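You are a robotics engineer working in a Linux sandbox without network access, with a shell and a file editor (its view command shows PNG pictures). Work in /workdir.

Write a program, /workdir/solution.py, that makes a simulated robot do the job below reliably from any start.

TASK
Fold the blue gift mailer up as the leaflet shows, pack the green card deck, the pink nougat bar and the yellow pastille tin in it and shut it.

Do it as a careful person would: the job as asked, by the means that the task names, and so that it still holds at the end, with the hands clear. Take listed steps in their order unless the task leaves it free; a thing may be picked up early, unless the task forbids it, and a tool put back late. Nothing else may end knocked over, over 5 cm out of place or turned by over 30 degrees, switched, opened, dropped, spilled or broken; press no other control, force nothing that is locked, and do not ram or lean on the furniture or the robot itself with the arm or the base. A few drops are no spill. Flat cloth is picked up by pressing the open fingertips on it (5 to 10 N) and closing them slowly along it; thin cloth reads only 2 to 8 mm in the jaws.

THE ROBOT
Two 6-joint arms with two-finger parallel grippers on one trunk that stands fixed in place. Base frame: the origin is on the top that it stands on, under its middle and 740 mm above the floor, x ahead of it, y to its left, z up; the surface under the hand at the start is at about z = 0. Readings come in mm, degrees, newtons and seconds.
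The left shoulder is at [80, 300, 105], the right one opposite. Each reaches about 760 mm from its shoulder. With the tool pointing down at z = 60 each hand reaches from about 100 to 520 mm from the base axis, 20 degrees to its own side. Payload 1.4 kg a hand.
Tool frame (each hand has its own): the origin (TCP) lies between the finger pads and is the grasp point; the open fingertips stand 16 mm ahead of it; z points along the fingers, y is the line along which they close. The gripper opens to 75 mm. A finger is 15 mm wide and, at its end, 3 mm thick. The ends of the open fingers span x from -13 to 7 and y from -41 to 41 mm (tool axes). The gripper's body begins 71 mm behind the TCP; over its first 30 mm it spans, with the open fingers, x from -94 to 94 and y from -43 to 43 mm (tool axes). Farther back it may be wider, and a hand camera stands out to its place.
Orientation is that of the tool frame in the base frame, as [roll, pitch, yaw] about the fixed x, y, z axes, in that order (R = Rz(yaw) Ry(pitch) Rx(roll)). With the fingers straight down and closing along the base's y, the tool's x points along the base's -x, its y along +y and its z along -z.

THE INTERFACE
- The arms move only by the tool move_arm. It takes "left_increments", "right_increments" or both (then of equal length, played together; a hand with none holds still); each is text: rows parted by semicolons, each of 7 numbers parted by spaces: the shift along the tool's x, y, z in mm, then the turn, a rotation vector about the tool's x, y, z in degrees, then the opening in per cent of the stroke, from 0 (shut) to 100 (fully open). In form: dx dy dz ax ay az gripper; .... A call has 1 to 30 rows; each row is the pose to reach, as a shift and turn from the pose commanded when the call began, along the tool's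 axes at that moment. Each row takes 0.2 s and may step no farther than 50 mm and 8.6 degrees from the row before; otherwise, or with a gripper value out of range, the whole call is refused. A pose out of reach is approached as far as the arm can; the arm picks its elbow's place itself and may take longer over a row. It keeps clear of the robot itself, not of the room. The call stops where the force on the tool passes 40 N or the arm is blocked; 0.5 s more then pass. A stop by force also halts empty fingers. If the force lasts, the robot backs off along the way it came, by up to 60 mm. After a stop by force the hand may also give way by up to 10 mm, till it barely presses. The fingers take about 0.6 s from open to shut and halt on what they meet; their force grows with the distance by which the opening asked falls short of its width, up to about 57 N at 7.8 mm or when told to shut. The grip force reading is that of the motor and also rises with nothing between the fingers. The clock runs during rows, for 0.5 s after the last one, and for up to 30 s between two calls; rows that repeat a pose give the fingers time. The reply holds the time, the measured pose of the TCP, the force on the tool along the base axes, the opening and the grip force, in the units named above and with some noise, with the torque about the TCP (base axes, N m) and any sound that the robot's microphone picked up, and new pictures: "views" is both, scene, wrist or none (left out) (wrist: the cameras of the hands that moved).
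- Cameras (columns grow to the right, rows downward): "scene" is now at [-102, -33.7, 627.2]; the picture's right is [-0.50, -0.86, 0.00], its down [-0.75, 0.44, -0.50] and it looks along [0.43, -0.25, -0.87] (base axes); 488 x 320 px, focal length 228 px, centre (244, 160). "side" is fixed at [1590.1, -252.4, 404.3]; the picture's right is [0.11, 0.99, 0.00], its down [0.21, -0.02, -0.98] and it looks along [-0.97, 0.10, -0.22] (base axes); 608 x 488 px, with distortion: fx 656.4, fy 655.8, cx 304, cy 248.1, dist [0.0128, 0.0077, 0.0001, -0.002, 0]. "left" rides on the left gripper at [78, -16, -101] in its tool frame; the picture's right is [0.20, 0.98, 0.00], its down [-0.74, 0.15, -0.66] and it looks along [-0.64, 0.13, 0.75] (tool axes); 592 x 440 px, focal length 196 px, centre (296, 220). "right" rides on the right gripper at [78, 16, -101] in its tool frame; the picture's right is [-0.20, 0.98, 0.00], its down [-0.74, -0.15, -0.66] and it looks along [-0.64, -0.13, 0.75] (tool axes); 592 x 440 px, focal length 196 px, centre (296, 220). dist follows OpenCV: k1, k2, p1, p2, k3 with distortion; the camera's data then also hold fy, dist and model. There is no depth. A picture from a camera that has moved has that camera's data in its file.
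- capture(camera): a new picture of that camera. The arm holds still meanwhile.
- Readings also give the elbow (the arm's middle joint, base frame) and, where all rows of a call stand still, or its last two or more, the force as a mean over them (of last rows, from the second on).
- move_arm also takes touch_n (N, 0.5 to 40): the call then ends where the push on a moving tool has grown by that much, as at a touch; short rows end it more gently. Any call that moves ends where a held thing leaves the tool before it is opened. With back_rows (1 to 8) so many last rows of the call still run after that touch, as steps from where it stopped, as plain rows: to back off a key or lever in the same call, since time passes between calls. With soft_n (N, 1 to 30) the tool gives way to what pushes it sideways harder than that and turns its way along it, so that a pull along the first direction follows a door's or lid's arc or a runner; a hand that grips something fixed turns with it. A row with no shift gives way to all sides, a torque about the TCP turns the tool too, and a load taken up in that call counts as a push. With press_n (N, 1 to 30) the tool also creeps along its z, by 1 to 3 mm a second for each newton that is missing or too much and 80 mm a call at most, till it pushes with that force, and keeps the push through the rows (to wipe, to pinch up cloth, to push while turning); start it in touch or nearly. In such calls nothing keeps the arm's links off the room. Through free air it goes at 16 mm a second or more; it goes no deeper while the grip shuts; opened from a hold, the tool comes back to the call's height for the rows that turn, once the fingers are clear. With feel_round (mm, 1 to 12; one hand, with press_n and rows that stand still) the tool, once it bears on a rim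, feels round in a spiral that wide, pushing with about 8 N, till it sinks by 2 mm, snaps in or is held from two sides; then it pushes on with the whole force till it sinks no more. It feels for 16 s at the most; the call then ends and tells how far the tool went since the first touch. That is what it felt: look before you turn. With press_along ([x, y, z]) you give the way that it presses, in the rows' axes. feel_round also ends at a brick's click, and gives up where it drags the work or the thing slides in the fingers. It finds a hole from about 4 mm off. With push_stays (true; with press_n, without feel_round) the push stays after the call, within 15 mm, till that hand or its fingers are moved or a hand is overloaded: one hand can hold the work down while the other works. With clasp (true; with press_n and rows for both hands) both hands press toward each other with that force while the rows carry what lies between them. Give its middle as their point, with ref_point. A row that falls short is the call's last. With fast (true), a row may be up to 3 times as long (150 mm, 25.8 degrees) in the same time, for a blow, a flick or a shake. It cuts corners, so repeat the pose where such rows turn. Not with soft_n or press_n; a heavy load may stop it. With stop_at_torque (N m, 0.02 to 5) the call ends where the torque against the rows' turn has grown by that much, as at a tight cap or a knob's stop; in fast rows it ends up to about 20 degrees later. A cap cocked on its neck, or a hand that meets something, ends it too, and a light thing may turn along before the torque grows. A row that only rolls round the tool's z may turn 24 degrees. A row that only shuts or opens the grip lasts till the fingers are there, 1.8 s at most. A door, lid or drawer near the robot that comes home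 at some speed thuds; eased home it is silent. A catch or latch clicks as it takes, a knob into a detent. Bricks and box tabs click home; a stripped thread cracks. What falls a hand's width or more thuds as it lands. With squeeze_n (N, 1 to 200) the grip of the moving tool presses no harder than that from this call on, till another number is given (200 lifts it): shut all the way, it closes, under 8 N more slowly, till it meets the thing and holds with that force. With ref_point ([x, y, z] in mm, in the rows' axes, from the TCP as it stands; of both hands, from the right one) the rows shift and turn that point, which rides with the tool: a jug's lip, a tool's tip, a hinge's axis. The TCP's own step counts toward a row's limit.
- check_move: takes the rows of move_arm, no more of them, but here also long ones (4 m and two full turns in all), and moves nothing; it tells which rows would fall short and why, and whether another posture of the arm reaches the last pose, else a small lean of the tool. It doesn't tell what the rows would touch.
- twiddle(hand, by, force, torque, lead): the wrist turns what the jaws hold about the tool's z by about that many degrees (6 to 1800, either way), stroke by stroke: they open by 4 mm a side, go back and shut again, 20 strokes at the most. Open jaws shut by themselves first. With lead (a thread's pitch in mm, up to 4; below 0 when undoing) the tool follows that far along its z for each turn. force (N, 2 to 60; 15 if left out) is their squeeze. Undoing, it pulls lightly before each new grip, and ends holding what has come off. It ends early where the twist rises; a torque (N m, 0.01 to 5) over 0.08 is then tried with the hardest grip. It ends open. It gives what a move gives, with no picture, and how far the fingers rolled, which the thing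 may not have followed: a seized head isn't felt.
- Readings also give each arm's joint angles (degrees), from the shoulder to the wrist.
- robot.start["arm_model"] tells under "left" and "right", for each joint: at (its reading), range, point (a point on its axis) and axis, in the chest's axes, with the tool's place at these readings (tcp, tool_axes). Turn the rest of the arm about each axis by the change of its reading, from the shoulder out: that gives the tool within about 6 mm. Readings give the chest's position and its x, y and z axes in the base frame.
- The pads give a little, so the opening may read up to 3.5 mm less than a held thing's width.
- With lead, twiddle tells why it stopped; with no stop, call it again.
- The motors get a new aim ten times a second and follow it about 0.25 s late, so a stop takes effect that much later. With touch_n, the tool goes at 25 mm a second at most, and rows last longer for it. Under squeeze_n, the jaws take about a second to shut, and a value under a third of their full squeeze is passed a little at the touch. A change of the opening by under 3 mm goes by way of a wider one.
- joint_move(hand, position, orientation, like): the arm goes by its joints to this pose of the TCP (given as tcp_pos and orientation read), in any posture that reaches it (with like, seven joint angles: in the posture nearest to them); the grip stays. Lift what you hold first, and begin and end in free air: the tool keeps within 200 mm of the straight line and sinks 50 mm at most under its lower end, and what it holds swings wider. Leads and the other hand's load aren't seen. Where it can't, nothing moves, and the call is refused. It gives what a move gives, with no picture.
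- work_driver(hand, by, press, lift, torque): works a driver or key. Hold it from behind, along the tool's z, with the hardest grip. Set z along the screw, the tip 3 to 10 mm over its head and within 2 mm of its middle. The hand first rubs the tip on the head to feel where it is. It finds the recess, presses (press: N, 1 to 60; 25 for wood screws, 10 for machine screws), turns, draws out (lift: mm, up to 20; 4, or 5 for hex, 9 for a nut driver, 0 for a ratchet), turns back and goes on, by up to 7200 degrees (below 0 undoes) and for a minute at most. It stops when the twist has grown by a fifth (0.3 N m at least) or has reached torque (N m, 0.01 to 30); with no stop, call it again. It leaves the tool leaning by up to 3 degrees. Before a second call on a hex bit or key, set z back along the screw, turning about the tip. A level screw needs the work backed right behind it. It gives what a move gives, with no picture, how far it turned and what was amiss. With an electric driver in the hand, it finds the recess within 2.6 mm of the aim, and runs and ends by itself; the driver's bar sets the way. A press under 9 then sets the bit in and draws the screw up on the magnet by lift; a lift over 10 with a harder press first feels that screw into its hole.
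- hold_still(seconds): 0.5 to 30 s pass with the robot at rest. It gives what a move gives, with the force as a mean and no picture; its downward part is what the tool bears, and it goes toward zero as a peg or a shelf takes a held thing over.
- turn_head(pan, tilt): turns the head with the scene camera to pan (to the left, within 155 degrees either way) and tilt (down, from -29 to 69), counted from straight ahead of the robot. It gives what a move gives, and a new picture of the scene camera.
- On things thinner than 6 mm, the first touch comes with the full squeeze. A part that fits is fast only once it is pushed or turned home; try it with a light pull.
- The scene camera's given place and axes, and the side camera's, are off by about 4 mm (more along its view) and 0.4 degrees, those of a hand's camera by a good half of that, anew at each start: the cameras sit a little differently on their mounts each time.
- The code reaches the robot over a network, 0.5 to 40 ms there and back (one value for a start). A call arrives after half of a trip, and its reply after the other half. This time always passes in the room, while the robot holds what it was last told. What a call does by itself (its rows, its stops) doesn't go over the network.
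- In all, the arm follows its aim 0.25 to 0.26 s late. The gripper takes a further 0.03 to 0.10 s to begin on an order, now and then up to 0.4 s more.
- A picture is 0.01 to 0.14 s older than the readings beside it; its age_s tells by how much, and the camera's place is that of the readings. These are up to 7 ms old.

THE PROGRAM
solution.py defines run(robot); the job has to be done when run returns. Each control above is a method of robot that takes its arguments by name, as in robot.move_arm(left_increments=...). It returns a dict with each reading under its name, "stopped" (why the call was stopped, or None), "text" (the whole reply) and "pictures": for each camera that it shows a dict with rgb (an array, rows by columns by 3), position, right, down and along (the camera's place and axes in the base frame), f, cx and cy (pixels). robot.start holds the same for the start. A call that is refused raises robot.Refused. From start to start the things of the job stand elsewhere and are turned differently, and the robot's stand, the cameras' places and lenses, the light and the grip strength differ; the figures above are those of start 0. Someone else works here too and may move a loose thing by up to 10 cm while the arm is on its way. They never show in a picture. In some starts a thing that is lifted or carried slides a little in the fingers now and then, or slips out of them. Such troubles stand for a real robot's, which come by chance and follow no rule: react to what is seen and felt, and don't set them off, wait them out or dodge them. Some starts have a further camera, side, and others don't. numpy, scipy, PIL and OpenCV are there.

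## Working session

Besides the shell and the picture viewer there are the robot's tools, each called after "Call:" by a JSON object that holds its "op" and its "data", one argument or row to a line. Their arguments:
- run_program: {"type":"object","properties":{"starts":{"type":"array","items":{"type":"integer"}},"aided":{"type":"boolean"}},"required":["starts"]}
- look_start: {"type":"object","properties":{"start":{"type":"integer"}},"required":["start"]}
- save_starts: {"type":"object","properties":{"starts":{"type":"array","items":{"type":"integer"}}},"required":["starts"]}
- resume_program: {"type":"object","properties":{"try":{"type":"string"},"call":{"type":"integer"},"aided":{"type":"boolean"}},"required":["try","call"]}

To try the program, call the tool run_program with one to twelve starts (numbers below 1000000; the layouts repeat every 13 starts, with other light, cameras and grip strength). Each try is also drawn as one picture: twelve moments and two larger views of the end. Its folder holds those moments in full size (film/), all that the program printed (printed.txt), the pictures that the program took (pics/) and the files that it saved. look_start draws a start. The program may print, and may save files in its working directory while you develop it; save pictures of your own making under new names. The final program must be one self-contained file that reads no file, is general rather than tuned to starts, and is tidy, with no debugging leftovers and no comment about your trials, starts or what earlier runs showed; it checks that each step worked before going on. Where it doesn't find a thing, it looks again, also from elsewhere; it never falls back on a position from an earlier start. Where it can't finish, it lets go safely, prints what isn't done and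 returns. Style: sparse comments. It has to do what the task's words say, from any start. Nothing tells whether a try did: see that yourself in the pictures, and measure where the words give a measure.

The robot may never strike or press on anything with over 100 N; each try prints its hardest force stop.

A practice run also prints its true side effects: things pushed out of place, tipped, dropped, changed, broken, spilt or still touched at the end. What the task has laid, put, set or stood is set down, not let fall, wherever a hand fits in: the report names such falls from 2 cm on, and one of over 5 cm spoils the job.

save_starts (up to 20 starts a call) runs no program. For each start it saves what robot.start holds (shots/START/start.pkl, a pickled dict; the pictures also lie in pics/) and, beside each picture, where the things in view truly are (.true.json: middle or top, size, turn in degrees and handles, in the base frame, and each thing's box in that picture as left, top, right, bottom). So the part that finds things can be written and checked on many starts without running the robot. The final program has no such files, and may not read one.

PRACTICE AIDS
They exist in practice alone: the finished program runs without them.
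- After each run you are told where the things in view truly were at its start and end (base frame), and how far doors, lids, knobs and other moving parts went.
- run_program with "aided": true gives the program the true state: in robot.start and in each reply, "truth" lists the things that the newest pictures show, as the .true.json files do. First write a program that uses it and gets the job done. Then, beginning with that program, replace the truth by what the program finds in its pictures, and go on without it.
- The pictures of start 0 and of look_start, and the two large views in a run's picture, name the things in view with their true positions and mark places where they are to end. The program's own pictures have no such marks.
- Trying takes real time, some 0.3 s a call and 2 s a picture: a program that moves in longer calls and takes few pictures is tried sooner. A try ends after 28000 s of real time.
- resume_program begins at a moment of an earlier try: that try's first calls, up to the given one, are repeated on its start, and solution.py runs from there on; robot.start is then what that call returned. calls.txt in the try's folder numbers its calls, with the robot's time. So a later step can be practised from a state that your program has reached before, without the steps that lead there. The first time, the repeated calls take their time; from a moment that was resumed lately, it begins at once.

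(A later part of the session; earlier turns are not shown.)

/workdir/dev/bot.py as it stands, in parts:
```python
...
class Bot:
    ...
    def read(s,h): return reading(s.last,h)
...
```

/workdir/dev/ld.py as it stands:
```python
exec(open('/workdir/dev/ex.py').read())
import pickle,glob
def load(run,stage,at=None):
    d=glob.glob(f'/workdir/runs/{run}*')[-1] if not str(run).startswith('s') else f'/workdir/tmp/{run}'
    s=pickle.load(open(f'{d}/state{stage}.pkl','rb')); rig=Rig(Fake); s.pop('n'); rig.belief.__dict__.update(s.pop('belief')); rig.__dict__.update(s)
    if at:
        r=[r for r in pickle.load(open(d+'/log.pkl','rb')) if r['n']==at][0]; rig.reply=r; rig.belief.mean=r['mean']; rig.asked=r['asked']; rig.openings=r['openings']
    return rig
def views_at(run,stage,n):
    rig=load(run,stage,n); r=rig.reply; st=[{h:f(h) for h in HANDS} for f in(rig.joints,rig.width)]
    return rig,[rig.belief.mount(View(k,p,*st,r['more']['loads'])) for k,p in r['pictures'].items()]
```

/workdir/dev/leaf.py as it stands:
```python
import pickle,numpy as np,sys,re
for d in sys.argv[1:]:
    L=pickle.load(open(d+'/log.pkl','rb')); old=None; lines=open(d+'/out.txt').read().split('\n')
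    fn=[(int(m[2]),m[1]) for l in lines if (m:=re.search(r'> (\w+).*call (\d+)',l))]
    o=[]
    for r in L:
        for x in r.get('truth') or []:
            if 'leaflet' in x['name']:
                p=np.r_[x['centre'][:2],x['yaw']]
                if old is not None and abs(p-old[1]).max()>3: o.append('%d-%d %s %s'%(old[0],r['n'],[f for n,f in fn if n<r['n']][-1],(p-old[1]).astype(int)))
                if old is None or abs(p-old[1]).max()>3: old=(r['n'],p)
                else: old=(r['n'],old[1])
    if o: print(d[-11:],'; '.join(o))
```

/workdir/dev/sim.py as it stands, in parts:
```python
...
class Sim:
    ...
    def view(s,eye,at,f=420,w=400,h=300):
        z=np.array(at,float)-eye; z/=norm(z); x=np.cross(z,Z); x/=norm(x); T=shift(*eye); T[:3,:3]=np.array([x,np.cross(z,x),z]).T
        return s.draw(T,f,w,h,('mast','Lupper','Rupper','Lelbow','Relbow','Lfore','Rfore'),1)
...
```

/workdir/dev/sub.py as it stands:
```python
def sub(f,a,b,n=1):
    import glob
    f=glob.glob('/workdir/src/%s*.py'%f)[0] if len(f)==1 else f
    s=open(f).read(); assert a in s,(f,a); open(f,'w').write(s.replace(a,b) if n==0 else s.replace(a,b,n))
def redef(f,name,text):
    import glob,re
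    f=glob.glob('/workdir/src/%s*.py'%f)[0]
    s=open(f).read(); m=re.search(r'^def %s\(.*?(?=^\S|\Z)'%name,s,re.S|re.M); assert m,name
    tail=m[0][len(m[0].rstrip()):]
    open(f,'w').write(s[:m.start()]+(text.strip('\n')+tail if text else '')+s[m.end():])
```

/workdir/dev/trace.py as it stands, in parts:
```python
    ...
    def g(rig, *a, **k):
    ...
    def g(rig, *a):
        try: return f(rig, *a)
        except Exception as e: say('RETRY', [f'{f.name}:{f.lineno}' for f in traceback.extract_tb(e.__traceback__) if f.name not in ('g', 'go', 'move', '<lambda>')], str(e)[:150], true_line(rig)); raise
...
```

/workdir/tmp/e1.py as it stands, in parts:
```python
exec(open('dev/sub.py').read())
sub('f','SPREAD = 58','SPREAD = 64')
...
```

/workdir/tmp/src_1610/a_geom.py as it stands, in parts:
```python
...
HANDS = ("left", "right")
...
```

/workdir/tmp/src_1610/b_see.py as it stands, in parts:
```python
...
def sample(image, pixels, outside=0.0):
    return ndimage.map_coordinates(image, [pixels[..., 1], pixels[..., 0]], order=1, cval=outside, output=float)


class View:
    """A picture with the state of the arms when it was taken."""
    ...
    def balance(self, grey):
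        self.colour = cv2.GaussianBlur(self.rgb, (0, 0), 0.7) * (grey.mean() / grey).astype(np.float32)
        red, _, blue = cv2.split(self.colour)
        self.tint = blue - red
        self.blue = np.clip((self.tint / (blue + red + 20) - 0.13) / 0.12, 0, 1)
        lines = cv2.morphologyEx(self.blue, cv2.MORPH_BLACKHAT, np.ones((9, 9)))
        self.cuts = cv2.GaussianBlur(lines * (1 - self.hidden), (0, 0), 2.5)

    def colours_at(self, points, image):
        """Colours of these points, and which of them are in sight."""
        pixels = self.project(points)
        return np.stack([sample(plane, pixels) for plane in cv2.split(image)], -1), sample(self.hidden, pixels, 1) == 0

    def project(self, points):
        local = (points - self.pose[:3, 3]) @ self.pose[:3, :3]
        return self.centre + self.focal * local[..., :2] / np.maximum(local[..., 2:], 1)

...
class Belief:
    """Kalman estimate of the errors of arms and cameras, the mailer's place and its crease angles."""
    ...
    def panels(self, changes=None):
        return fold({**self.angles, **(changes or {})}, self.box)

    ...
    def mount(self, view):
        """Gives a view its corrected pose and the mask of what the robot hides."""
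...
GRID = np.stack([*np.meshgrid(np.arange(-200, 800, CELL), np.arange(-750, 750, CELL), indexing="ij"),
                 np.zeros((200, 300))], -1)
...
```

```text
truly, parts that move: blue gift mailer left lid wing turns from 90 (shut) to 0 (open) degrees: 0 at the start, 0 to 0 on the way, 0 at the end; blue gift mailer tuck flap turns from 90 (shut) to 0 (open) degrees: -0 at the start, -0 to -0 on the way, -0 at the end; blue gift mailer lid turns from 90 (shut) to 0 (open) degrees: -0 at the start, -0 to -0 on the way, -0 at the end; blue gift mailer left back ear turns from 90 (shut) to 0 (open) degrees: 0 at the start, 0 to 0 on the way, 0 at the end; blue gift mailer back wall turns from 90 (shut) to 0 (open) degrees: -0 at the start, -0 to -0 on the way, -0 at the end; blue gift mailer right inner wall turns from 90 (shut) to 0 (open) degrees: 0 at the start, 0 to 0 on the way, 0 at the end; blue gift mailer right lid wing turns from 90 (shut) to 0 (open) degrees: 0 at the start, 0 to 0 on the way, 0 at the end; blue gift mailer right wall top turns from 90 (shut) to 0 (open) degrees: 0 at the start, 0 to 0 on the way, 0 at the end
failed

start 115: the program ran to its end; ended at 60 s after 36 calls; force stops 0; side effects: none; picture: runs/086_start115/film.png
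truly, at the start (base frame, mm): blue gift mailer middle [185.0, 198.0, 2.0], turned -91.0 degrees; green card deck middle [435.0, 529.0, 8.0], turned 139.0 degrees; blue gift mailer inside top [189.0, 198.0, 3.0], turned -91.0 degrees; pink nougat bar middle [271.0, -62.0, 8.0], turned -112.0 degrees; yellow pastille tin middle [122.0, -116.0, 8.0], turned 124.0 degrees; blue gift mailer left lid wing middle [367.0, 303.0, 2.0], turned to 0.0 degrees (shut 90.0, open 0.0); blue gift mailer lid middle [365.0, 194.0, 2.0], turned to -0.0 degrees (shut 90.0, open 0.0); mailer leaflet middle [428.0, -171.0, 133.0], turned -91.0 degrees; blue gift mailer tuck flap middle [450.0, 192.0, 2.0], turned to -0.0 degrees (shut 90.0, open 0.0); blue gift mailer left back ear middle [277.0, 310.0, 2.0], turned to 0.0 degrees (shut 90.0, open 0.0); blue gift mailer back wall middle [276.0, 196.0, 2.0], turned to -0.0 degrees (shut 90.0, open 0.0); blue gift mailer left outer wall middle [188.0, 328.0, 2.0], turned to -0.0 degrees (shut 90.0, open 0.0); blue gift mailer right lid wing middle [362.0, 85.0, 2.0], turned to 0.0 degrees (shut 90.0, open 0.0); blue gift mailer left wall top middle [189.0, 368.0, 2.0], turned to 0.0 degrees (shut 90.0, open 0.0); blue gift mailer left inner wall middle [190.0, 407.0, 2.0], turned to 0.0 degrees (shut 90.0, open 0.0); blue gift mailer right back ear middle [272.0, 82.0, 2.0], turned to 0.0 degrees (shut 90.0, open 0.0)
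truly, at the end (base frame, mm): blue gift mailer middle [185.0, 198.0, 2.0], turned -91.0 degrees; green card deck middle [435.0, 529.0, 8.0], turned 139.0 degrees; blue gift mailer inside top [189.0, 198.0, 3.0], turned -91.0 degrees; pink nougat bar middle [271.0, -62.0, 8.0], turned -112.0 degrees; yellow pastille tin middle [122.0, -116.0, 8.0], turned 124.0 degrees; blue gift mailer left wall top middle [189.0, 368.0, 2.0], turned to 0.0 degrees (shut 90.0, open 0.0); blue gift mailer left inner wall middle [190.0, 407.0, 2.0], turned to 0.0 degrees (shut 90.0, open 0.0); blue gift mailer left outer wall middle [188.0, 328.0, 2.0], turned to -0.0 degrees (shut 90.0, open 0.0); blue gift mailer left back ear middle [277.0, 310.0, 2.0], turned to 0.0 degrees (shut 90.0, open 0.0); blue gift mailer left lid wing middle [367.0, 303.0, 2.0], turned to 0.0 degrees (shut 90.0, open 0.0); blue gift mailer left front ear middle [99.0, 314.0, 2.0], turned to -0.0 degrees (shut 90.0, open 0.0); blue gift mailer back wall middle [276.0, 196.0, 2.0], turned to -0.0 degrees (shut 90.0, open 0.0); blue gift mailer lid middle [365.0, 194.0, 2.0], turned to -0.0 degrees (shut 90.0, open 0.0); mailer leaflet middle [428.0, -171.0, 133.0], turned -91.0 degrees; blue gift mailer front wall middle [95.0, 200.0, 2.0], turned to -0.0 degrees (shut 90.0, open 0.0); blue gift mailer tuck flap middle [450.0, 192.0, 2.0], turned to -0.0 degrees (shut 90.0, open 0.0)
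truly, parts that move: blue gift mailer left lid wing turns from 90 (shut) to 0 (open) degrees: 0 at the start, 0 to 0 on the way, 0 at the end; blue gift mailer lid turns from 90 (shut) to 0 (open) degrees: -0 at the start, -0 to -0 on the way, -0 at the end; blue gift mailer tuck flap turns from 90 (shut) to 0 (open) degrees: -0 at the start, -0 to -0 on the way, -0 at the end; blue gift mailer left back ear turns from 90 (shut) to 0 (open) degrees: 0 at the start, 0 to 0 on the way, 0 at the end; blue gift mailer back wall turns from 90 (shut) to 0 (open) degrees: -0 at the start, -0 to -0 on the way, -0 at the end; blue gift mailer left outer wall turns from 90 (shut) to 0 (open) degrees: -0 at the start, -0 to -0 on the way, -0 at the end; blue gift mailer right lid wing turns from 90 (shut) to 0 (open) degrees: 0 at the start, 0 to 0 on the way, 0 at the end; blue gift mailer left wall top turns from 90 (shut) to 0 (open) degrees: 0 at the start, 0 to 0 on the way, 0 at the end
failed
```

```bash
cd /workdir; N=5 ./sum runs/086_start* | cut -c1-190; python dev/leaf.py runs/086_start*
```

```text
runs/086_start101: 10 call 423 t961 cpu1 FAILED Trouble('the right hand fell short of its place')
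   RETRY [pack:2228, lay_in:2216, fetch:2206, pick:1204, travel:967] the right hand fell short of its place
   RETRY [pack:2228, lay_in:2216, fetch:2206, pick:1204, travel:967] the right hand fell short of its place
   RETRY [pack:2228, lay_in:2216, fetch:2206, pick:1204, travel:967] the right hand fell short of its place
runs/086_start102: 16 call 521 t1169 cpu0 ALL DONE
runs/086_start106: 16 call 485 t1130 cpu0 ALL DONE
runs/086_start108: 16 call 509 t1220 cpu0 ALL DONE
   RETRY [fold_ears:1867, fold_ear:1853, bring:1696, rows:781, reach:812] the left hand cannot reach its place
runs/086_start114: 0 call 32 t61 cpu10 FAILED Trouble('there is no room to work')
   RETRY [raise_front:1543, clear_area:1317, pick:1201, best:991, ease:1193, parking_ease:1281, best:995] there is no room to work
   RETRY [raise_front:1543, clear_area:1317, pick:1201, best:991, ease:1193, parking_ease:1281, best:995] there is no room to work
   RETRY [raise_front:1543, clear_area:1317, pick:1201, best:991, ease:1193, parking_ease:1281, best:995] there is no room to work
runs/086_start115:  FAILED Trouble('the mailer is not as it should be')
   RETRY [survey:1048, calibrate:1142, check:1118] the mailer is not as it should be
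   RETRY [survey:1048, calibrate:1142, check:1118] the mailer is not as it should be
   RETRY [survey:1048, calibrate:1142, check:1118] the mailer is not as it should be
runs/086_start90: 16 call 450 t912 cpu0 ALL DONE
runs/086_start91: 16 call 450 t909 cpu0 ALL DONE
runs/086_start92: 5 call 227 t549 cpu54 FAILED Trouble('the front and back walls do not stand upright')
   RETRY [fold_side:2140, set_up_side:2003, brace_walls:1940] the front and back walls do not stand upright
   RETRY [fold_side:2140, set_up_side:2003, brace_walls:1940] the front and back walls do not stand upright
   RETRY [fold_side:2140, set_up_side:2003, brace_walls:1940] the front and back walls do not stand upright
runs/086_start93: 16 call 481 t1054 cpu0 ALL DONE
runs/086_start94: 16 call 448 t986 cpu0 ALL DONE
   RETRY [raise_front:1545, fold_front:1525] stopped in row 14 (left hand): the force on the tool passed its limit at 40 N (the readings are from after the stop); the com
runs/086_start95: 5 call 239 t604 cpu71 FAILED Trouble('the mailer is not as it should be')
   RETRY [fold_side:2140, set_up_side:1999, tip_over:1973] stopped in row 19 (right hand): the force on the tool passed its limit at 43 N (the readings are from after the
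   RETRY [fold_side:2153, leave_side:2120] the tabs of the right wall did not click
   RETRY [fold_side:2140, set_up_side:2002, bring:1698, check:1118] the mailer is not as it should be
86_start106 230-337 gauge [ 3 -5 -1]
86_start108 140-148 bring [ -7 -66   3]; 152-165 fold_ear [ -2 -43   2]; 205-213 fold_ear [ 6  3 -2]; 443-457 move_to_packing [ 4 -5 -1]
086_start95 155-163 bring [ -8 -77   4]; 167-180 fold_ear [ -1 -27   1]; 180-210 fold_ear [ 6 -2 -2]
```

```bash
cd /workdir && head -14 runs/086_start115/out.txt | cut -c1-170; ls runs/086_start115/ov* | head -8; grep -v '^ *fit' runs/086_start114/out.txt | sed -n '/^== 1/,/RETRY/p' | cut -c1-150; sed -n '/^== 6/,/^RETRY/p' runs/086_start92/out.txt | sed -n '/brace_walls/,$p' | cut -c1-200; sed -n '/^== 3/,/^== done 3/p' runs/086_start92/out.txt | cut -c1-170
```

```text
== 0 find the mailer
m 1 t2 l d[0 0 0] F[0 0 1] o75.0 r d[ 1 -1  1] F[2 0 1] o75.0 | 185 198 2 -91 0
fit 4 s 1.00 box [185.9 197.6 -91.2] err [ 0.9 -0.4 -0.2] z2 t0
> locate_leaflet call 4 t5
> calibrate left call 7 t10
 m 8 t14 l d[0 1 1] F[2 0 0] o75.0 | 185 198 2 -91 0
 fit 10 ls 0.27 box [186.2 197.7 -91.2] err [ 1.2 -0.3 -0.2] z2 t0
 fit 10 ls 0.27 box [186.1 198.4 -91.1] err [ 1.1  0.4 -0.1] z2 t0
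 fit 10 ls 0.27 box [186.1 197.8 -91.2] err [ 1.1 -0.2 -0.2] z2 t0
 fit 10 ls 0.27 box [186.1 197.8 -91.2] err [ 1.1 -0.2 -0.2] z2 t0
RETRY ['survey:1048', 'calibrate:1142', 'check:1118'] the mailer is not as it should be box [185.9 197.6 -91.2] err [ 0.9 -0.4 -0.2] z2 t0
> recover  call 10 t14
 m 11 t18 l d[1 1 0] F[-1  0  0] o75.0 | 185 198 2 -91 0
 m 12 t20 r d[0 0 0] F[0 1 0] o75.0 | 185 198 2 -91 0
runs/086_start115/ov_004_s.jpg
runs/086_start115/ov_010_l.jpg
runs/086_start115/ov_010_s.jpg
runs/086_start115/ov_016_s.jpg
runs/086_start115/ov_021_l.jpg
runs/086_start115/ov_021_s.jpg
runs/086_start115/ov_027_s.jpg
runs/086_start115/ov_032_l.jpg
== 1 fold the front wall up
near [207. 103.   0. -81.] 2s ease 18
near [ 286.  260.    0. -147.] 18s ease 18
> pick pink nougat bar  call 32 t61
RETRY ['raise_front:1543', 'clear_area:1317', 'pick:1201', 'best:991', 'ease:1193', 'parking_ease:1281', 'best:995'] there is no room to work box [127
 > brace_walls left call 246 t613
  m 247 t615 r d[0 0 1] F[-2 -2  1] o2.6 | 248 100 2 -89 0 F90
  > draw_back_wall left call 247 t615
   m 248 t618 l d[-3  0 -1] F[0 1 1] o63.7 | 248 100 2 -89 0
   fit 250 lr 0.55 box [252.3 101.3 -88.9] err [4.3 1.3 0.1] z2 t0 F 90/90 B 48/53 lfe 104/96 lbe 93/90 rfe 92/97 rbe 92/90 rw 3/1 ro 27/26
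   fit 251 lrs 0.64 box [252.2 101.8 -88.8] err [4.2 1.8 0.2] z2 t0 F 90/90 B 48/53 lfe 104/96 lbe 93/90 rfe 92/97 rbe 92/90 rw 7/1 ro 27/26
   fit 251 lrs 0.64 box [252.2 101.9 -88.8] err [4.2 1.9 0.2] z2 t0 F 90/90 B 48/53 lfe 104/96 lbe 93/90 rfe 91/97 rbe 92/90 rw 9/1 ro 27/26
   fit 251 lrs 0.65 box [252.2 101.4 -88.7] err [4.2 1.4 0.3] z2 t0 F 90/90 B 48/53 lfe 104/96 lbe 93/90 rfe 91/97 rbe 92/90 rw 9/1 ro 27/26
   m 252 t626 l d[13 -5 15] F[0 1 9] o63.7 | 248 101 2 -89 0 B81 lbe88
   m 253 t626 l d[ 10 -12  22] F[-2  0 11] o63.4 | 248 101 2 -89 0 B84
  m 254 t627 l d[ 11 -13  23] F[-1  2 12] o63.7 | 248 101 2 -89 0 lbe90
  m 255 t628 l d[ 11 -12  23] F[ 2  1 12] o63.4 | 249 100 2 -89 0
  m 256 t629 l d[ 11 -13  23] F[ 0  2 15] o63.4 | 249 100 2 -89 0
  m 257 t630 l d[ 10 -13  24] F[ 4  1 15] o63.2 | 248 100 2 -89 0 B66 lfe98
  m 258 t631 r d[1 1 0] F[-1 -1 -1] o33.5 | 248 100 2 -89 0
  fit 261 lrs 0.85 box [253.4 102.  -88.9] err [5.4 2.  0.1] z2 t0 F 92/90 B 66/66 lfe 103/98 lbe 93/89 rfe 92/97 rbe 91/90 rw 6/1 ro 27/26
RETRY ['fold_side:2140', 'set_up_side:2003', 'brace_walls:1940'] the front and back walls do not stand upright box [253.4 102.  -88.9] err [5.4 2.  0.1] z2 t0 F 92/90 B 66/66 lfe 103/98 lbe 93/89 rfe 
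== 3 fold the back wall up
m 141 t307 r d[0 0 0] F[ 0  0 -1] o0.0 | 219 81 2 -84 0
m 142 t310 l d[-1 -2  2] F[0 0 0] o0.0 | 219 81 2 -84 0
> locate_leaflet call 142 t310
near [191.  29.   0. -82.] 2s ease 14
> bring right [191.  29.   0. -82.] call 144 t313
 m 145 t321 r d[ 0  0 -1] F[1 0 2] o34.1 | 219 81 2 -84 0
 fit 146 r 0.99 box [222.   84.3 -84.3] err [ 3.   3.3 -0.3] z2 t0 F 76/75 B 46/48 L 4/1 rw 8/1
 m 147 t324 r d[ 0  0 -2] F[0 0 0] o2.6 | 219 81 2 -84 0
 m 148 t327 r d[1 2 1] F[-1  2  1] o2.6 | 188 28 3 -81 1 B46
 fit 150 sr 0.82 box [191.9  30.8 -81.5] err [ 4.9  2.8 -0.5] z3 t1 F 76/74 B 45/46 L 5/1 rw 7/1
m 151 t329 r d[-1  2  0] F[ 0  0 -1] o33.5 | 187 27 2 -81 0
m 152 t333 r d[ 0  0 -1] F[-2  0 -1] o51.5 | 187 27 2 -81 0
m 153 t334 r d[ 1 -1  0] F[0 1 2] o51.5 | 187 27 2 -81 0
m 154 t335 r d[-1 -1  3] F[2 0 9] o51.5 | 187 27 2 -81 0
m 155 t336 r d[-4 -1  4] F[ 0 -2 13] o51.5 | 187 27 2 -81 0
m 156 t336 r d[-5  2  4] F[-1  0 10] o51.5 | 187 27 2 -81 0
m 157 t339 l d[-3  0 -1] F[-1  0 -1] o0.0 | 187 27 2 -81 0
fit 160 slr 0.85 box [191.   30.  -80.8] err [4.  3.  0.2] z2 t0 F 76/74 B 45/45 L 5/0 rw 6/1
m 161 t341 l d[-2  1 -1] F[1 0 0] o0.0 | 187 27 2 -81 0
m 162 t348 l d[ 5 -4  4] F[2 1 2] o0.0 | 163 18 2 -73 0 B120 L2
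m 163 t354 l d[-1  0  0] F[-2  0  0] o0.0 | 163 18 2 -73 0 B73
m 164 t356 l d[-1  0  0] F[-2 -1 -1] o0.0 | 163 18 2 -73 0 B63
m 165 t358 r d[-1  1 -1] F[ 0  0 -1] o51.5 | 163 18 2 -73 0
> gauge back (0,100) scene left right call 165 t358
 fit 168 slr 0.50 box [190.1  27.9 -80. ] err [27.1  9.9 -7. ] z2 t0 F 76/74 B 83/63 L -13/1 lw 3/1 rw 3/1
 fit 168 slr 0.96 box [167.4  19.9 -72.7] err [4.4 1.9 0.3] z2 t0 F 76/74 B 65/63 L -3/1
< gauge 64.9
== done 3 call 168 t358 cpu5
```

```bash
cd /workdir; rm -f tmp/a.png; python - <<'E'
import cv2,numpy as np
d='runs/086_start115/'
a,b,c=[cv2.imread(d+f) for f in('ov_004_s.jpg','ov_010_l.jpg','ov_010_s.jpg')]
H=440; f=lambda i:cv2.resize(i,(int(i.shape[1]*H/i.shape[0]),H))
cv2.imwrite('tmp/a.png',np.hstack([f(b),f(c)]))
E
sed -n 1,215p src/b_see.py
```

```text
# ---------------------------------------------------------------- pictures

def outline_samples():
    points, normals, owners = [], [], []
    for index, (_, _, _, outline) in enumerate(PANELS.values()):
        for a, b in zip(outline, np.roll(outline, -1, 0)):
            length = norm(b - a)
            for along in np.linspace(2.5, length - 2.5, int(length / 5)):
                points.append(a + (b - a) * along / length)
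                normals.append(np.cross(b - a, Z) / length)
                owners.append(index)
    return np.array(points), np.array(normals), np.array(owners)


def hangs_on(panel, crease):
    return panel is not None and (panel == crease or hangs_on(PANELS[panel][0], crease))


SAMPLES, NORMALS, OWNERS = outline_samples()
CARRIES = np.array([[hangs_on(panel, crease) for crease in CREASES] for panel in PANELS])


def twist(values):
    return shift(*values[:3]) @ turn(values[3:6])


def sample(image, pixels, outside=0.0):
    return ndimage.map_coordinates(image, [pixels[..., 1], pixels[..., 0]], order=1, cval=outside, output=float)


class View:
    """A picture with the state of the arms when it was taken."""

    def __init__(self, name, picture, joints, openings, loads=()):
        self.name, self.joints, self.openings, self.loads = name, joints, openings, dict(loads)
        self.rgb = np.asarray(picture["rgb"], np.float32)
        self.focal, self.centre = picture["f"], np.array([picture["cx"], picture["cy"]]) - 0.5
        self.given = shift(*picture["position"])
        axes = np.column_stack([picture["right"], picture["down"], picture["along"]])
        self.given[:3, :3] = Rotation.from_matrix(axes).as_matrix()
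        self.pose = self.given
        self.hidden = self.colour = self.tint = self.blue = self.cuts = None

    def balance(self, grey):
        self.colour = cv2.GaussianBlur(self.rgb, (0, 0), 0.7) * (grey.mean() / grey).astype(np.float32)
        red, _, blue = cv2.split(self.colour)
        self.tint = blue - red
        self.blue = np.clip((self.tint / (blue + red + 20) - 0.13) / 0.12, 0, 1)
        lines = cv2.morphologyEx(self.blue, cv2.MORPH_BLACKHAT, np.ones((9, 9)))
        self.cuts = cv2.GaussianBlur(lines * (1 - self.hidden), (0, 0), 2.5)

    def colours_at(self, points, image):
        """Colours of these points, and which of them are in sight."""
        pixels = self.project(points)
        return np.stack([sample(plane, pixels) for plane in cv2.split(image)], -1), sample(self.hidden, pixels, 1) == 0

    def project(self, points):
        local = (points - self.pose[:3, 3]) @ self.pose[:3, :3]
        return self.centre + self.focal * local[..., :2] / np.maximum(local[..., 2:], 1)

    def cover(self, shapes):
        """Mask of the pixels that these convex shapes take up."""
        mask = np.zeros(self.rgb.shape[:2], np.uint8)
        for corners in shapes:
            depth = (corners - self.pose[:3, 3]) @ self.pose[:3, 2] - 15
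            if depth.min() < 0:
                i, j = np.nonzero(np.outer(depth > 0, depth < 0))
                cuts = corners[i] + (corners[j] - corners[i]) * (depth[i] / (depth[i] - depth[j]))[:, None]
                corners = np.vstack([corners[depth > 0], cuts])
            if len(corners):
                hull = cv2.convexHull(np.round(16 * self.project(corners)).astype(np.int32))
                cv2.fillConvexPoly(mask, hull, 1, shift=4)
        return mask

    def card(self, poses):
        return self.cover([apply(poses[name], PANELS[name][3]) for name in PANELS])

    def edge_on(self, poses):
        """Mask round the panels that show their cut edge rather than a face."""
        shapes = []
        for name, (_, _, _, outline) in PANELS.items():
            sight = apply(inv(poses[name]), self.pose[:3, 3]) - outline.mean(0)
            if abs(sight[2]) < 0.14 * norm(sight) and "top" not in name:
                shapes.append(apply(poses[name], np.vstack([outline - 4 * Z, outline + 4 * Z])))
        return self.cover(shapes)


ARM_SPREAD = np.r_[1, 1.2, 1.2, 2, 2, 2, [0.4] * 6, [0.4] * 3, 10, 6, 6, 0.4, 0.4, 0.1,
                   2, 2, 2, 1, 1, 1, 2, 2, 2, 0.2, 0.2, 0.2]
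HEAD_SPREAD = np.r_[3, 3, 6, 0.4, 0.4, 0.4]
VIEW_SPREAD = np.r_[0.7, 0.7, 0.7, 0.15, 0.15, 0.15]
PART = {"left": slice(0, 33), "right": slice(33, 66), "scene": slice(66, 72)}
PLACE, ANGLES = slice(72, 75), slice(75, 91)


class Belief:
    """Kalman estimate of the errors of arms and cameras, the mailer's place and its crease angles."""

    def __init__(self):
        spread = np.r_[ARM_SPREAD, ARM_SPREAD, HEAD_SPREAD, 10, 10, 3, [0.1] * len(CREASES)]
        self.mean, self.cov = np.zeros(len(spread)), np.diag(spread ** 2)
        self.greys = {name: [] for name in PART}

    @property
    def box(self):
        return planar(*self.mean[PLACE])

    @property
    def angles(self):
        return dict(zip(CREASES, self.mean[ANGLES]))

    def panels(self, changes=None):
        return fold({**self.angles, **(changes or {})}, self.box)

    def assume(self, index, value, spread):
        self.mean[index] = value
        self.cov[index], self.cov[:, index] = 0, 0
        self.cov[index, index] = spread ** 2

    def expect(self, crease, angle, spread):
        self.assume(ANGLES.start + CREASES.index(crease), angle, spread)

    def expect_box(self, pose, spread):
        for i, value in enumerate((*pose[:2, 3], heading(pose[:, 0]))):
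            self.assume(PLACE.start + i, value, spread if i < 2 else spread / 2.5)

    def hand(self, hand, q, errors=None):
        """Where a hand truly is when its joints read q."""
        e = self.mean[PART[hand]] if errors is None else errors
        fore = sin(q[1] + q[2] - 14)
        load = np.r_[0, e[12:15] * [sin(q[1]) + 0.6 * fore, fore, sin(q[1:4].sum())], 0, 0]
        tip = links(hand, q + e[:6] + e[6:12] * np.radians(q - [50, 0, 120, 40, 90, 0]) + load)[4]
        return shift(*e[15:18]) @ turn(e[18:21], shoulder(hand)) @ tip @ twist(e[21:27])

    def reading(self, hand, pose):
        """The pose that a hand reads when it truly is at this one."""
        asked = pose
        for _ in range(3):
            q, _ = solve(hand, asked)
            asked = links(hand, q)[4] @ inv(self.hand(hand, q)) @ pose
        return asked

    def aim(self, hand, pose):
        return solve(hand, self.reading(hand, pose))

    def camera(self, view, errors):
        if view.name == "scene":
            return view.given @ twist(errors)
        q = view.joints[view.name]
        return self.hand(view.name, q, errors) @ inv(links(view.name, q)[4]) @ view.given @ twist(errors[27:])

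    def camera_slopes(self, view):
        errors = self.mean[PART[view.name]]
        back = inv(self.camera(view, errors))
        moves = [back @ self.camera(view, errors + step) for step in 0.01 * np.eye(len(errors))]
        return np.array([[*m[:3, 3], *np.degrees([m[2, 1], m[0, 2], m[1, 0]])] for m in moves]).T / 0.01

    def mount(self, view):
        """Gives a view its corrected pose and the mask of what the robot hides."""
        view.pose = self.camera(view, self.mean[PART[view.name]])
        shapes = []
        for hand in HANDS:
            q = view.joints[hand]
            tip = self.hand(hand, q)
            parts = hand_shapes(hand, view.openings[hand])
            shapes += [apply(tip, part) for part in (parts[:-2] if hand == view.name else parts)]
            if hand in view.loads:
                shapes.append(apply(tip, cuboid((-0.7, 0.5), (-0.55, 0.55), (-1.5, 1.5)) * ITEMS[view.loads[hand]]))
            shapes += [part + self.mean[PART[hand]][15:18] for part in arm_shapes(hand, q)]
        shapes.append(cuboid((-50, 45), (-45, 45), (0, 15)))
        margin = 3 if view.name == "scene" else 11
        view.hidden = cv2.dilate(view.cover(shapes), np.ones((margin, margin), np.uint8))
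        colours, seen = view.colours_at(GRID[40:120:2, 70:230:2], view.rgb)
        seen &= (colours.min(-1) > 70) & (colours.max(-1) < np.minimum(1.3 * colours.min(-1), 253))
        if seen.sum() > 100:
            self.greys[view.name].append(np.median(colours[seen] / colours[seen].mean(1, keepdims=True), 0))
        view.balance(np.median(self.greys[view.name] or [np.ones(3)], 0))
        return view

    def contour(self, view):
        """Pixels on the mailer's silhouette, their normals, and their slopes by camera and mailer."""
        poses = self.panels()
        stack = np.array(list(poses.values()))[OWNERS]
        up, points = stack[:, :3, 2], np.einsum("nij,nj->ni", stack[:, :3, :3], SAMPLES) + stack[:, :3, 3]
        facing = np.sign(((view.pose[:3, 3] - points) * up).sum(1))[:, None]
        points = points + PIVOT * facing * up
        pixels = view.project(points)
        along = view.project(points + np.cross(up, np.einsum("nij,nj->ni", stack[:, :3, :3], NORMALS))) - pixels
        weight = np.clip(norm(along, axis=1), 0, 1)
        normals = facing * along[:, ::-1] * [-1, 1] / (norm(along, axis=1)[:, None] + 1e-9)
        local, card = apply(inv(view.pose), points), view.card(poses)
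        gap = (1.5 + 2 * view.focal / np.maximum(local[:, 2:], 30)) * normals
        blind = view.hidden | view.edge_on(poses)
        keep = ((local[:, 2] > 30) & (sample(blind, pixels, 1) == 0) & (sample(card, pixels - gap) > 0.5)
                & (sample(card, pixels + gap, 1) < 0.5) & (sample(card, pixels + 2 * gap, 1) < 0.5))
        points, local, normals = points[keep], local[keep], normals[keep]
        slope = view.focal / local[:, 2:] * np.c_[normals, -(normals * local[:, :2]).sum(1) / local[:, 2]]
        by_camera = -np.c_[slope, np.radians(np.cross(local, slope))]
        slope = slope @ view.pose[:3, :3].T
        hinges = [(self.box[:3, 3], Z)]
        hinges += [(apply(poses[c], PANELS[c][1]), poses[c][:3, :3] @ PANELS[c][2]) for c in CREASES]
        by_turns = np.radians([np.cross(points - point, slope) @ axis for point, axis in hinges]).T
        by_turns[:, 1:] *= CARRIES[OWNERS[keep]]
        return pixels[keep], normals, weight[keep], by_camera, np.c_[slope[:, :2], by_turns]

    @staticmethod
    def edge_offsets(view, pixels, normals, reach):
        """How far along each normal the blue ends in the picture, and where that was found."""
        offsets = np.arange(-np.ceil(reach.max()) - 5, np.ceil(reach.max()) + 5.1, 0.5)
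        lines = pixels[:, None] + normals[:, None] * offsets[:, None]
        blue = ndimage.uniform_filter1d(sample(view.blue, lines), 5, axis=1)
        blind = ndimage.maximum_filter1d(sample(view.hidden, lines, 1), 9, axis=1) > 0
        drop = (np.roll(blue, 4, 1) - np.roll(blue, -4, 1)) * ~blind * (abs(offsets) <= reach[:, None])
```

View /workdir/tmp/a.png

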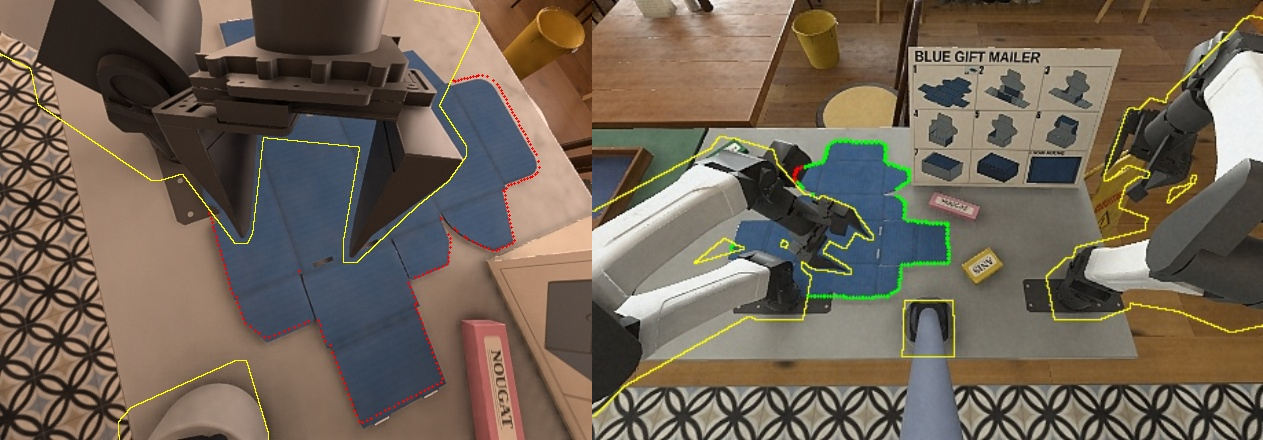

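```bash
cd /workdir && grep -n "^GRID\|^CELL" src/*.py; cat > tmp/wb.py <<'E'
exec(open('/workdir/dev/ld.py').read())
import sys
def est(c,seen,gate):
    s=seen&(c.min(-1)>70)&(c.max(-1)<np.minimum(gate*c.min(-1),253))
    return np.median(c[s]/c[s].mean(1,keepdims=True),0) if s.sum()>100 else np.full(3,np.nan)
rb=lambda g:np.log(g[0]/g[2]); out=[]
for d in sorted(glob.glob('runs/08[3-6]_start*')):
    L=pickle.load(open(d+'/log.pkl','rb'))[:30]; B=Belief(); done=Counter()
    for r in L:
        for k,p in r['pictures'].items():
            if done[k]>=1: continue
            done[k]+=1; B.mean=L[min(r['n']+1,len(L)-1)]['mean']
            v=B.mount(View(k,p,{h:np.delete(r[h+'_joint angles'],2) for h in HANDS},{h:r[h+'_opening'] for h in HANDS}))
            P=GRID[40:120:2,70:230:2]; c,seen=v.colours_at(P,v.rgb)
            card=sample(cv2.dilate(v.card(B.panels()),np.ones((9,9))),v.project(P))>0
            near=ndimage.binary_dilation(card,iterations=5)&~card&seen&(c.min(-1)>40)
            t=np.median(c[near]/c[near].mean(1,keepdims=True),0)
            inner=(sample(cv2.erode(v.card(B.panels()),np.ones((9,9))),v.project(P))>0)&seen
            out.append((d[-11:],k,rb(t),np.log(t[1]**2/t[0]/t[2])/2,rb(est(c,seen,1.3)),rb(est(c,seen,1.6)),rb(est(c,seen&(~card|(k=='scene')),1.6)),rb(np.median(c[inner],0))-rb(t),np.median(c[near]),np.median(c[inner].min(-1))))
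pickle.dump(out,open('tmp/wb.pkl','wb'))
A=np.array([o[2:] for o in out]); np.set_printoptions(precision=2)
for k in('scene','left'):
    m=np.array([(o[1]=='scene')==(k=='scene') for o in out]); print(k,m.sum()); print(np.nanpercentile(A[m],[0,5,50,95,100],axis=0))
for o in out:
    if not all(abs(x-o[2])<.05 for x in o[4:7]): print(o[:2],np.array(o[2:]))
E
timeout 500 python tmp/wb.py
```

```text
src/b_see.py:262:CELL = 5.0
src/b_see.py:263:GRID = np.stack([*np.meshgrid(np.arange(-200, 800, CELL), np.arange(-750, 750, CELL), indexing="ij"),
scene 48
[[ -0.04  -0.01  -0.01  -0.01  -0.01  -0.81 108.73  51.22]
 [ -0.03   0.    -0.01  -0.01  -0.01  -0.79 118.32  53.15]
 [  0.08   0.02   0.08   0.09   0.09  -0.77 138.32  65.43]
 [  0.15   0.04   0.17   0.17   0.17  -0.75 166.26  78.09]
 [  0.19   0.05   0.19   0.19   0.19  -0.74 175.81  86.41]]
left 95
[[ -0.08  -0.02  -0.07  -0.07  -0.07  -0.84  91.04  39.  ]
 [ -0.03  -0.01  -0.03  -0.02  -0.02  -0.81 107.82  48.77]
 [  0.06   0.02   0.07   0.07   0.08  -0.77 139.15  61.88]
 [  0.17   0.04   0.18   0.19   0.2   -0.74 177.82  80.23]
 [  0.39   0.04   0.21   0.37   0.39  -0.72 206.58  96.33]]
('86_start115', 'left') [  0.39  -0.01    nan   0.37   0.39  -0.78 109.96  66.81]
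```

```bash
cd /workdir && ls runs/086_start115/pics | grep -v json | grep -v scene | head; rm -f tmp/a.png; python - <<'E'
import cv2,numpy as np,glob
fs=[f for f in sorted(glob.glob('runs/086_start115/pics/*.png')) if 'left' in f or 'right' in f][:5]
ims=[cv2.resize(cv2.imread(f),(296,220)) for f in fs]; print(fs,[i.reshape(-1,3).mean(0).round() for i in ims])
cv2.imwrite('tmp/a.png',np.hstack(ims))
E
sed -n 215,400p src/b_see.py
```

```text
000_left.png
000_right.png
000_side.png
009_left.png
021_left.png
033_left.png
['runs/086_start115/pics/000_left.png', 'runs/086_start115/pics/000_right.png', 'runs/086_start115/pics/009_left.png', 'runs/086_start115/pics/021_left.png', 'runs/086_start115/pics/033_left.png'] [array([ 87., 101., 122.]), array([ 74.,  92., 105.]), array([ 83.,  92., 109.]), array([113., 119., 131.]), array([ 90., 100., 116.])]
        drop = (np.roll(blue, 4, 1) - np.roll(blue, -4, 1)) * ~blind * (abs(offsets) <= reach[:, None])
        rows, best = np.arange(len(pixels)), (drop - 0.25 * abs(offsets) / reach[:, None]).argmax(1)
        fall = -np.gradient(sample(view.tint, lines), axis=1) * (abs(offsets - offsets[best, None]) <= 2.5)
        fall = np.maximum(fall - 0.5 * fall.max(1, keepdims=True), 0)
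        found = (drop[rows, best] > 0.6) & (fall.sum(1) > 0)
        return (fall * offsets).sum(1) / (fall.sum(1) + 1e-9), found

    def fit(self, views):
        """Takes in the mailer's edges in these views. Returns the share of them that matched."""
        size = len(self.mean)
        prior = np.diag(np.r_[np.zeros(size), np.tile(VIEW_SPREAD, len(views)) ** 2])
        prior[:size, :size] = self.cov
        start = np.r_[self.mean, np.zeros(6 * len(views))]
        state, stiffness = start.copy(), inv(prior)
        chains = [self.camera_slopes(view) for view in views]
        for scale in (2.5, 2.5, 1.7, 1.1, 0.7, 0.4, 0.2, 0.1, 0):
            matrix, pull, matched, total = stiffness.copy(), stiffness @ (start - state), 0, 1e-9
            for k, (view, chain) in enumerate(zip(views, chains)):
                own = slice(size + 6 * k, size + 6 * k + 6)
                view.pose = self.camera(view, self.mean[PART[view.name]]) @ twist(state[own])
                pixels, normals, weight, by_camera, by_mailer = self.contour(view)
                if not len(pixels):
                    continue
                slopes = np.zeros((len(pixels), len(state)))
                slopes[:, PART[view.name]], slopes[:, own] = by_camera @ chain, by_camera
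                slopes[:, PLACE.start:size] = by_mailer
                reach = 2.5 + scale * np.minimum(np.sqrt((slopes @ prior * slopes).sum(1)), 16)
                miss, found = self.edge_offsets(view, pixels, normals, reach)
                matched, total = matched + weight @ found, total + weight.sum()
                weight = weight * found / (1 + (4 * miss / reach) ** 2) / (0.5 + reach / 4) ** 2
                matrix += slopes.T @ (weight[:, None] * slopes)
                pull += slopes.T @ (weight * miss)
            state += np.linalg.solve(matrix, pull)
            self.mean = state[:size].copy()
        self.cov = inv(matrix)[:size, :size]
        return matched / total

    def learn(self, hand, measure, spread):
        """Takes in that measure(errors of this arm) should be zero."""
        errors = self.mean[PART[hand]]
        miss = np.atleast_1d(measure(errors))
        slopes = np.zeros((len(miss), len(self.mean)))
        slopes[:, PART[hand]] = np.array([measure(errors + d) - miss for d in 0.01 * np.eye(len(errors))]).T / 0.01
        gain = self.cov @ slopes.T @ inv(slopes @ self.cov @ slopes.T + spread ** 2 * np.eye(len(miss)))
        self.mean, self.cov = self.mean - gain @ miss, self.cov - gain @ slopes @ self.cov


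CELL = 5.0
GRID = np.stack([*np.meshgrid(np.arange(-200, 800, CELL), np.arange(-750, 750, CELL), indexing="ij"),
                 np.zeros((200, 300))], -1)


def cells(points):
    """Column and row of points in maps laid out like GRID."""
    return (np.asarray(points)[..., :2] - GRID[0, 0, :2])[..., ::-1] / CELL


def find_blank(view):
    """Best place of the flat blank in a view of the table, and the share of it that shows blue."""
    pixels = view.project(GRID + CARD * Z)
    votes = ((2 * sample(view.blue, pixels) - 1) * (1 - sample(view.hidden, pixels, 1))).astype(np.float32)
    best = []
    for yaw in range(0, 360, 4):
        stencil = np.zeros((131, 131), np.float32)
        for _, _, _, outline in PANELS.values():
            corners = 65 + apply(turn(yaw * Z), outline)[:, 1::-1] / CELL
            cv2.fillConvexPoly(stencil, np.round(corners).astype(np.int32), 1)
        score = cv2.filter2D(votes, -1, stencil / stencil.sum(), borderType=cv2.BORDER_CONSTANT)
        best.append((score.max(), *GRID.reshape(-1, 3)[score.argmax(), :2], yaw))
    share, *place = max(best)
    return planar(*place), share


def agreement(views, panels):
    """How much more blue than other colours shows where these panels would be."""
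    return sum(((2 * view.blue - 1) * (view.card(panels) > view.hidden)).sum() for view in views)


def likeness(views, panels, name):
    """The agreement, and how well a panel's bare cut edge shows against other card to the hands' cameras."""
    rim = apply(panels[name], SAMPLES[OWNERS == list(PANELS).index(name)])
    cuts = [sample(view.cuts, view.project(rim)).mean() for view in views if view.name in HANDS]
    return agreement(views, panels) + 1500 * sum(cuts)


def find_moved(view, belief, reach):
    """Best place of the mailer, folded as it is, within this reach of where it was."""
    best = belief.box
    for step, count in ((reach / 5, 5), (reach / 20, 2)):
        steps = step * np.arange(-count, count + 1)
        best = max((best @ planar(*change) for change in itertools.product(steps, steps, steps[1:-1] / 3)),
                   key=lambda box: agreement([view], fold(belief.angles, box)))
    return best


def find_fingertips(belief, views):
    """Corrects a hand camera's place by where the open fingertips show in its pictures."""
    view, zoom, size = views[-1], 4, 24
    hand, q = view.name, view.joints[view.name]
    light = np.mean([np.log(v.rgb.max(2) + 10) for v in views], 0)
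    corners = np.array([(5, s * (view.openings[hand] / 2 + 0.7), 0) for s in (1, -1)])

    def predict(errors, points=corners):
        view.pose = belief.camera(view, errors)
        return view.project(apply(belief.hand(hand, q, errors), points))

    errors, seen = belief.mean[PART[hand]], []
    for apex, shape in zip(predict(errors), hand_shapes(hand, view.openings[hand])[:4:2]):
        patch = sample(light, apex + np.stack(np.meshgrid(*[np.arange(-size, size, 1 / zoom)] * 2), -1))
        finger = np.zeros((28 * zoom, 28 * zoom), np.float32)
        cv2.fillConvexPoly(finger, cv2.convexHull(np.int32(np.round(zoom * (predict(errors, shape) - apex + 14)))), 1)
        stencil = cv2.GaussianBlur(finger, (0, 0), 1.5 * zoom) - finger
        score = cv2.matchTemplate(patch.astype(np.float32), stencil - stencil.mean(), cv2.TM_CCORR)
        seen.append(apex + np.array(cv2.minMaxLoc(score)[3]) / zoom + 14 - size)
    moved = seen - predict(errors)
    if norm(moved[0] - moved[1]) < 5:
        belief.learn(hand, lambda e: (predict(e) - seen).ravel(), 0.6)
    return moved


# Hue range, least saturation and least brightness of each item's colour.
HUES = {"green card deck": (115, 172, 0.22, 25), "pink nougat bar": (322, 362, 0.14, 60),
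        "yellow pastille tin": (39, 64, 0.3, 60)}


def item_corners(name):
    return cuboid((-0.5, 0.5), (-0.5, 0.5), (0, 1)) * ITEMS[name]


def item_mask(view, name, purity=1.0):
    low, high, saturation, brightness = HUES[name]
    h, s, v = cv2.split(cv2.cvtColor(view.colour, cv2.COLOR_RGB2HSV))
    return (((h - low) % 360 < high - low) & (s > purity * saturation) & (v > brightness)).astype(np.uint8)


def find_item(view, name, table):
    """Pose of an item on the table in a view, or None. A purer colour parts it from things of like hue."""
    top = view.cover([GRID[(table > 0) & (table < 10)][::3]])
    masks = [item_mask(view, name, purity) for purity in (0.7, 1, 1.5, 2.1)]
    finds = [(misfit, pose) for mask in masks + [masks[0] & top] for misfit, pose in match_item(view, name, mask)
             if sample(table, cells(apply(pose, item_corners(name)))).any()]
    return min(finds + [(1.0, None)], key=lambda find: find[0])[1]


def match_item(view, name, mask):
    """Misfits and poses for the patches of a mask that might be the item with its light label."""
    length, width, height = ITEMS[name]
    count, labels = cv2.connectedComponents(cv2.dilate(mask, np.ones((3, 3), np.uint8)))
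    plain = (np.ptp(view.colour, axis=2) < 0.14 * view.colour.max(2)) | (view.blue > 0.5)
    for label in np.nonzero(np.bincount(labels[mask > 0], minlength=count) > 25)[0]:
        hull = cv2.convexHull(np.argwhere((labels == label) & (mask > 0))[:, ::-1].astype(np.int32))
        rays = np.c_[(hull[:, 0] - view.centre) / view.focal, np.ones(len(hull))] @ view.pose[:3, :3].T
        if rays[:, 2].max() > -0.15:
            continue
        ground = view.pose[:2, 3] + rays[:, :2] * (height / 2 - view.pose[2, 3]) / rays[:, 2:]
        middle, sides, yaw = cv2.minAreaRect(ground.astype(np.float32))
        if not (0.6 * length < max(sides) < length + 35 and 0.6 * width < min(sides) < width + 35):
            continue
        blob = cv2.fillConvexPoly(np.zeros_like(mask), hull, 1)
        ring = cv2.dilate(blob, np.ones((11, 11), np.uint8)) > cv2.dilate(blob, np.ones((5, 5), np.uint8))
        if plain[ring].mean() < 0.5:
            continue
        rim = np.argwhere((blob > cv2.erode(blob, np.ones((3, 3), np.uint8))) & (mask > view.hidden))[:, ::-1]
        if len(rim) < 0.3 * cv2.arcLength(hull, True):
            continue
        rim = rim[::1 + len(rim) // 150]
        scale = np.sqrt(blob.sum())

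        def misfit(place):
            edge = cv2.convexHull(view.project(apply(planar(*place), item_corners(name))).astype(np.float32))[:, 0]
            normals = (np.roll(edge, -1, 0) - edge)[:, ::-1] * [1, -1]
            normals /= norm(normals, axis=1)[:, None]
            outside = (rim @ normals.T - (edge * normals).sum(1)).max(1) + 0.5
            return np.log1p((outside / (1 + 0.02 * scale)) ** 2).mean()

        for start in ([*middle, yaw], [*middle, yaw + 90]):
            simplex = start + np.vstack([np.zeros(3), 6 * np.eye(3)])
            found = minimize(misfit, start, method="Nelder-Mead", options={"initial_simplex": simplex, "xatol": 0.1})
            pose = planar(*found.x)
            label = view.project(apply(pose, cuboid(np.linspace(-0.25, 0.25, 7), (-0.12, 0, 0.12), (1,)) * ITEMS[name]))
            whole = view.cover([apply(pose, item_corners(name))]) > view.hidden
            bare = (whole > blob).sum() / (whole.sum() + 1)
            yield found.fun + sample(mask, label).mean() + bare + 1 - plain[ring].mean(), pose


# The leaflet's face in a frame under the middle of its lower edge, with y to its back.
```

View /workdir/tmp/a.png

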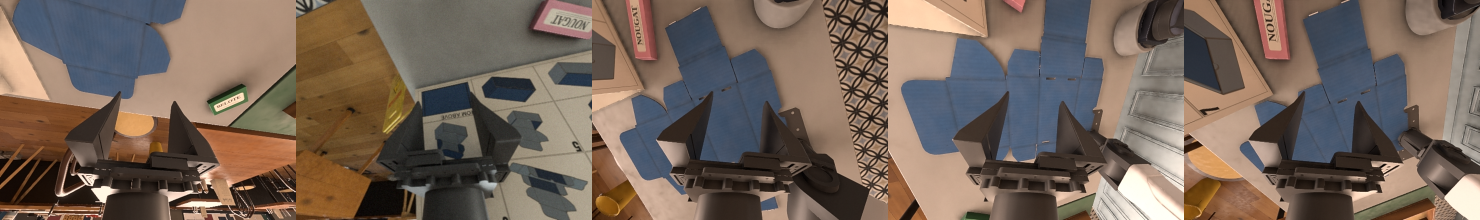

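```bash
cd /workdir && cat > tmp/e.py <<'E'
exec(open('dev/sub.py').read())
sub('b','''        colours, seen = view.colours_at(GRID[40:120:2, 70:230:2], view.rgb)
        seen &= (colours.min(-1) > 70) & (colours.max(-1) < np.minimum(1.3 * colours.min(-1), 253))
        if seen.sum() > 100:
            self.greys[view.name].append(np.median(colours[seen] / colours[seen].mean(1, keepdims=True), 0))
        view.balance(np.median(self.greys[view.name] or [np.ones(3)], 0))
        return view
''','''        self.learn_cast(view)
        view.balance(np.median(self.greys[view.name] or [np.ones(3)], 0))
        return view

    def learn_cast(self, view):
        """Notes the tone in which a camera shows the grey table."""
        points, grey = GRID[40:120:2, 70:230:2], np.ones(3)
        colours, seen = view.colours_at(points, view.rgb)
        seen &= sample(view.card(self.panels()), view.project(points)) == 0
        colours = colours[seen & (colours.min(-1) > 60) & (colours.max(-1) < 253)]
        for spread in (0.55, 0.3, 0.2):
            alike = colours[np.ptp(np.log(colours / grey), axis=1) < spread]
            if len(alike) < 100:
                return
            grey = np.median(alike / alike.mean(1, keepdims=True), 0)
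        self.greys[view.name].append(grey)
''')
E
python tmp/e.py; cat > tmp/wb2.py <<'E'
exec(open('/workdir/dev/ld.py').read())
T={o[:2]:o[2] for o in pickle.load(open('tmp/wb.pkl','rb'))}; rb=lambda g:np.log(g[0]/g[2]); E=[]; np.set_printoptions(precision=2)
for d in sorted(glob.glob('runs/08[4-6]_start*')):
    L=pickle.load(open(d+'/log.pkl','rb'))[:30]; done=set()
    for r in L:
        for k,p in r['pictures'].items():
            if k in done: continue
            done.add(k); e=[]
            for cast in(T[d[-11:],k],-.3,.45):
                B=Belief()
                if k!='scene': B.mean=r['mean']
                c=cast-T[d[-11:],k]
                B.mount(View(k,{**p,'rgb':np.clip(p['rgb']*np.exp([c/2,0,-c/2]),0,255)},{h:np.delete(r[h+'_joint angles'],2) for h in HANDS},{h:r[h+'_opening'] for h in HANDS}))
                e.append(rb(B.greys[k][0])-cast if B.greys[k] else 9)
            E.append(e)
            if max(map(abs,e))>.06: print(d[-11:],k,np.array(e))
print(np.percentile(E,[0,5,50,95,100],axis=0))
E
timeout 500 python tmp/wb2.py
```

```text
084_start70 right [0.03 0.04 9.  ]
[[-0.01 -0.01 -0.02]
 [-0.   -0.   -0.  ]
 [ 0.01  0.01  0.01]
 [ 0.03  0.03  0.03]
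 [ 0.05  0.05  9.  ]]
```

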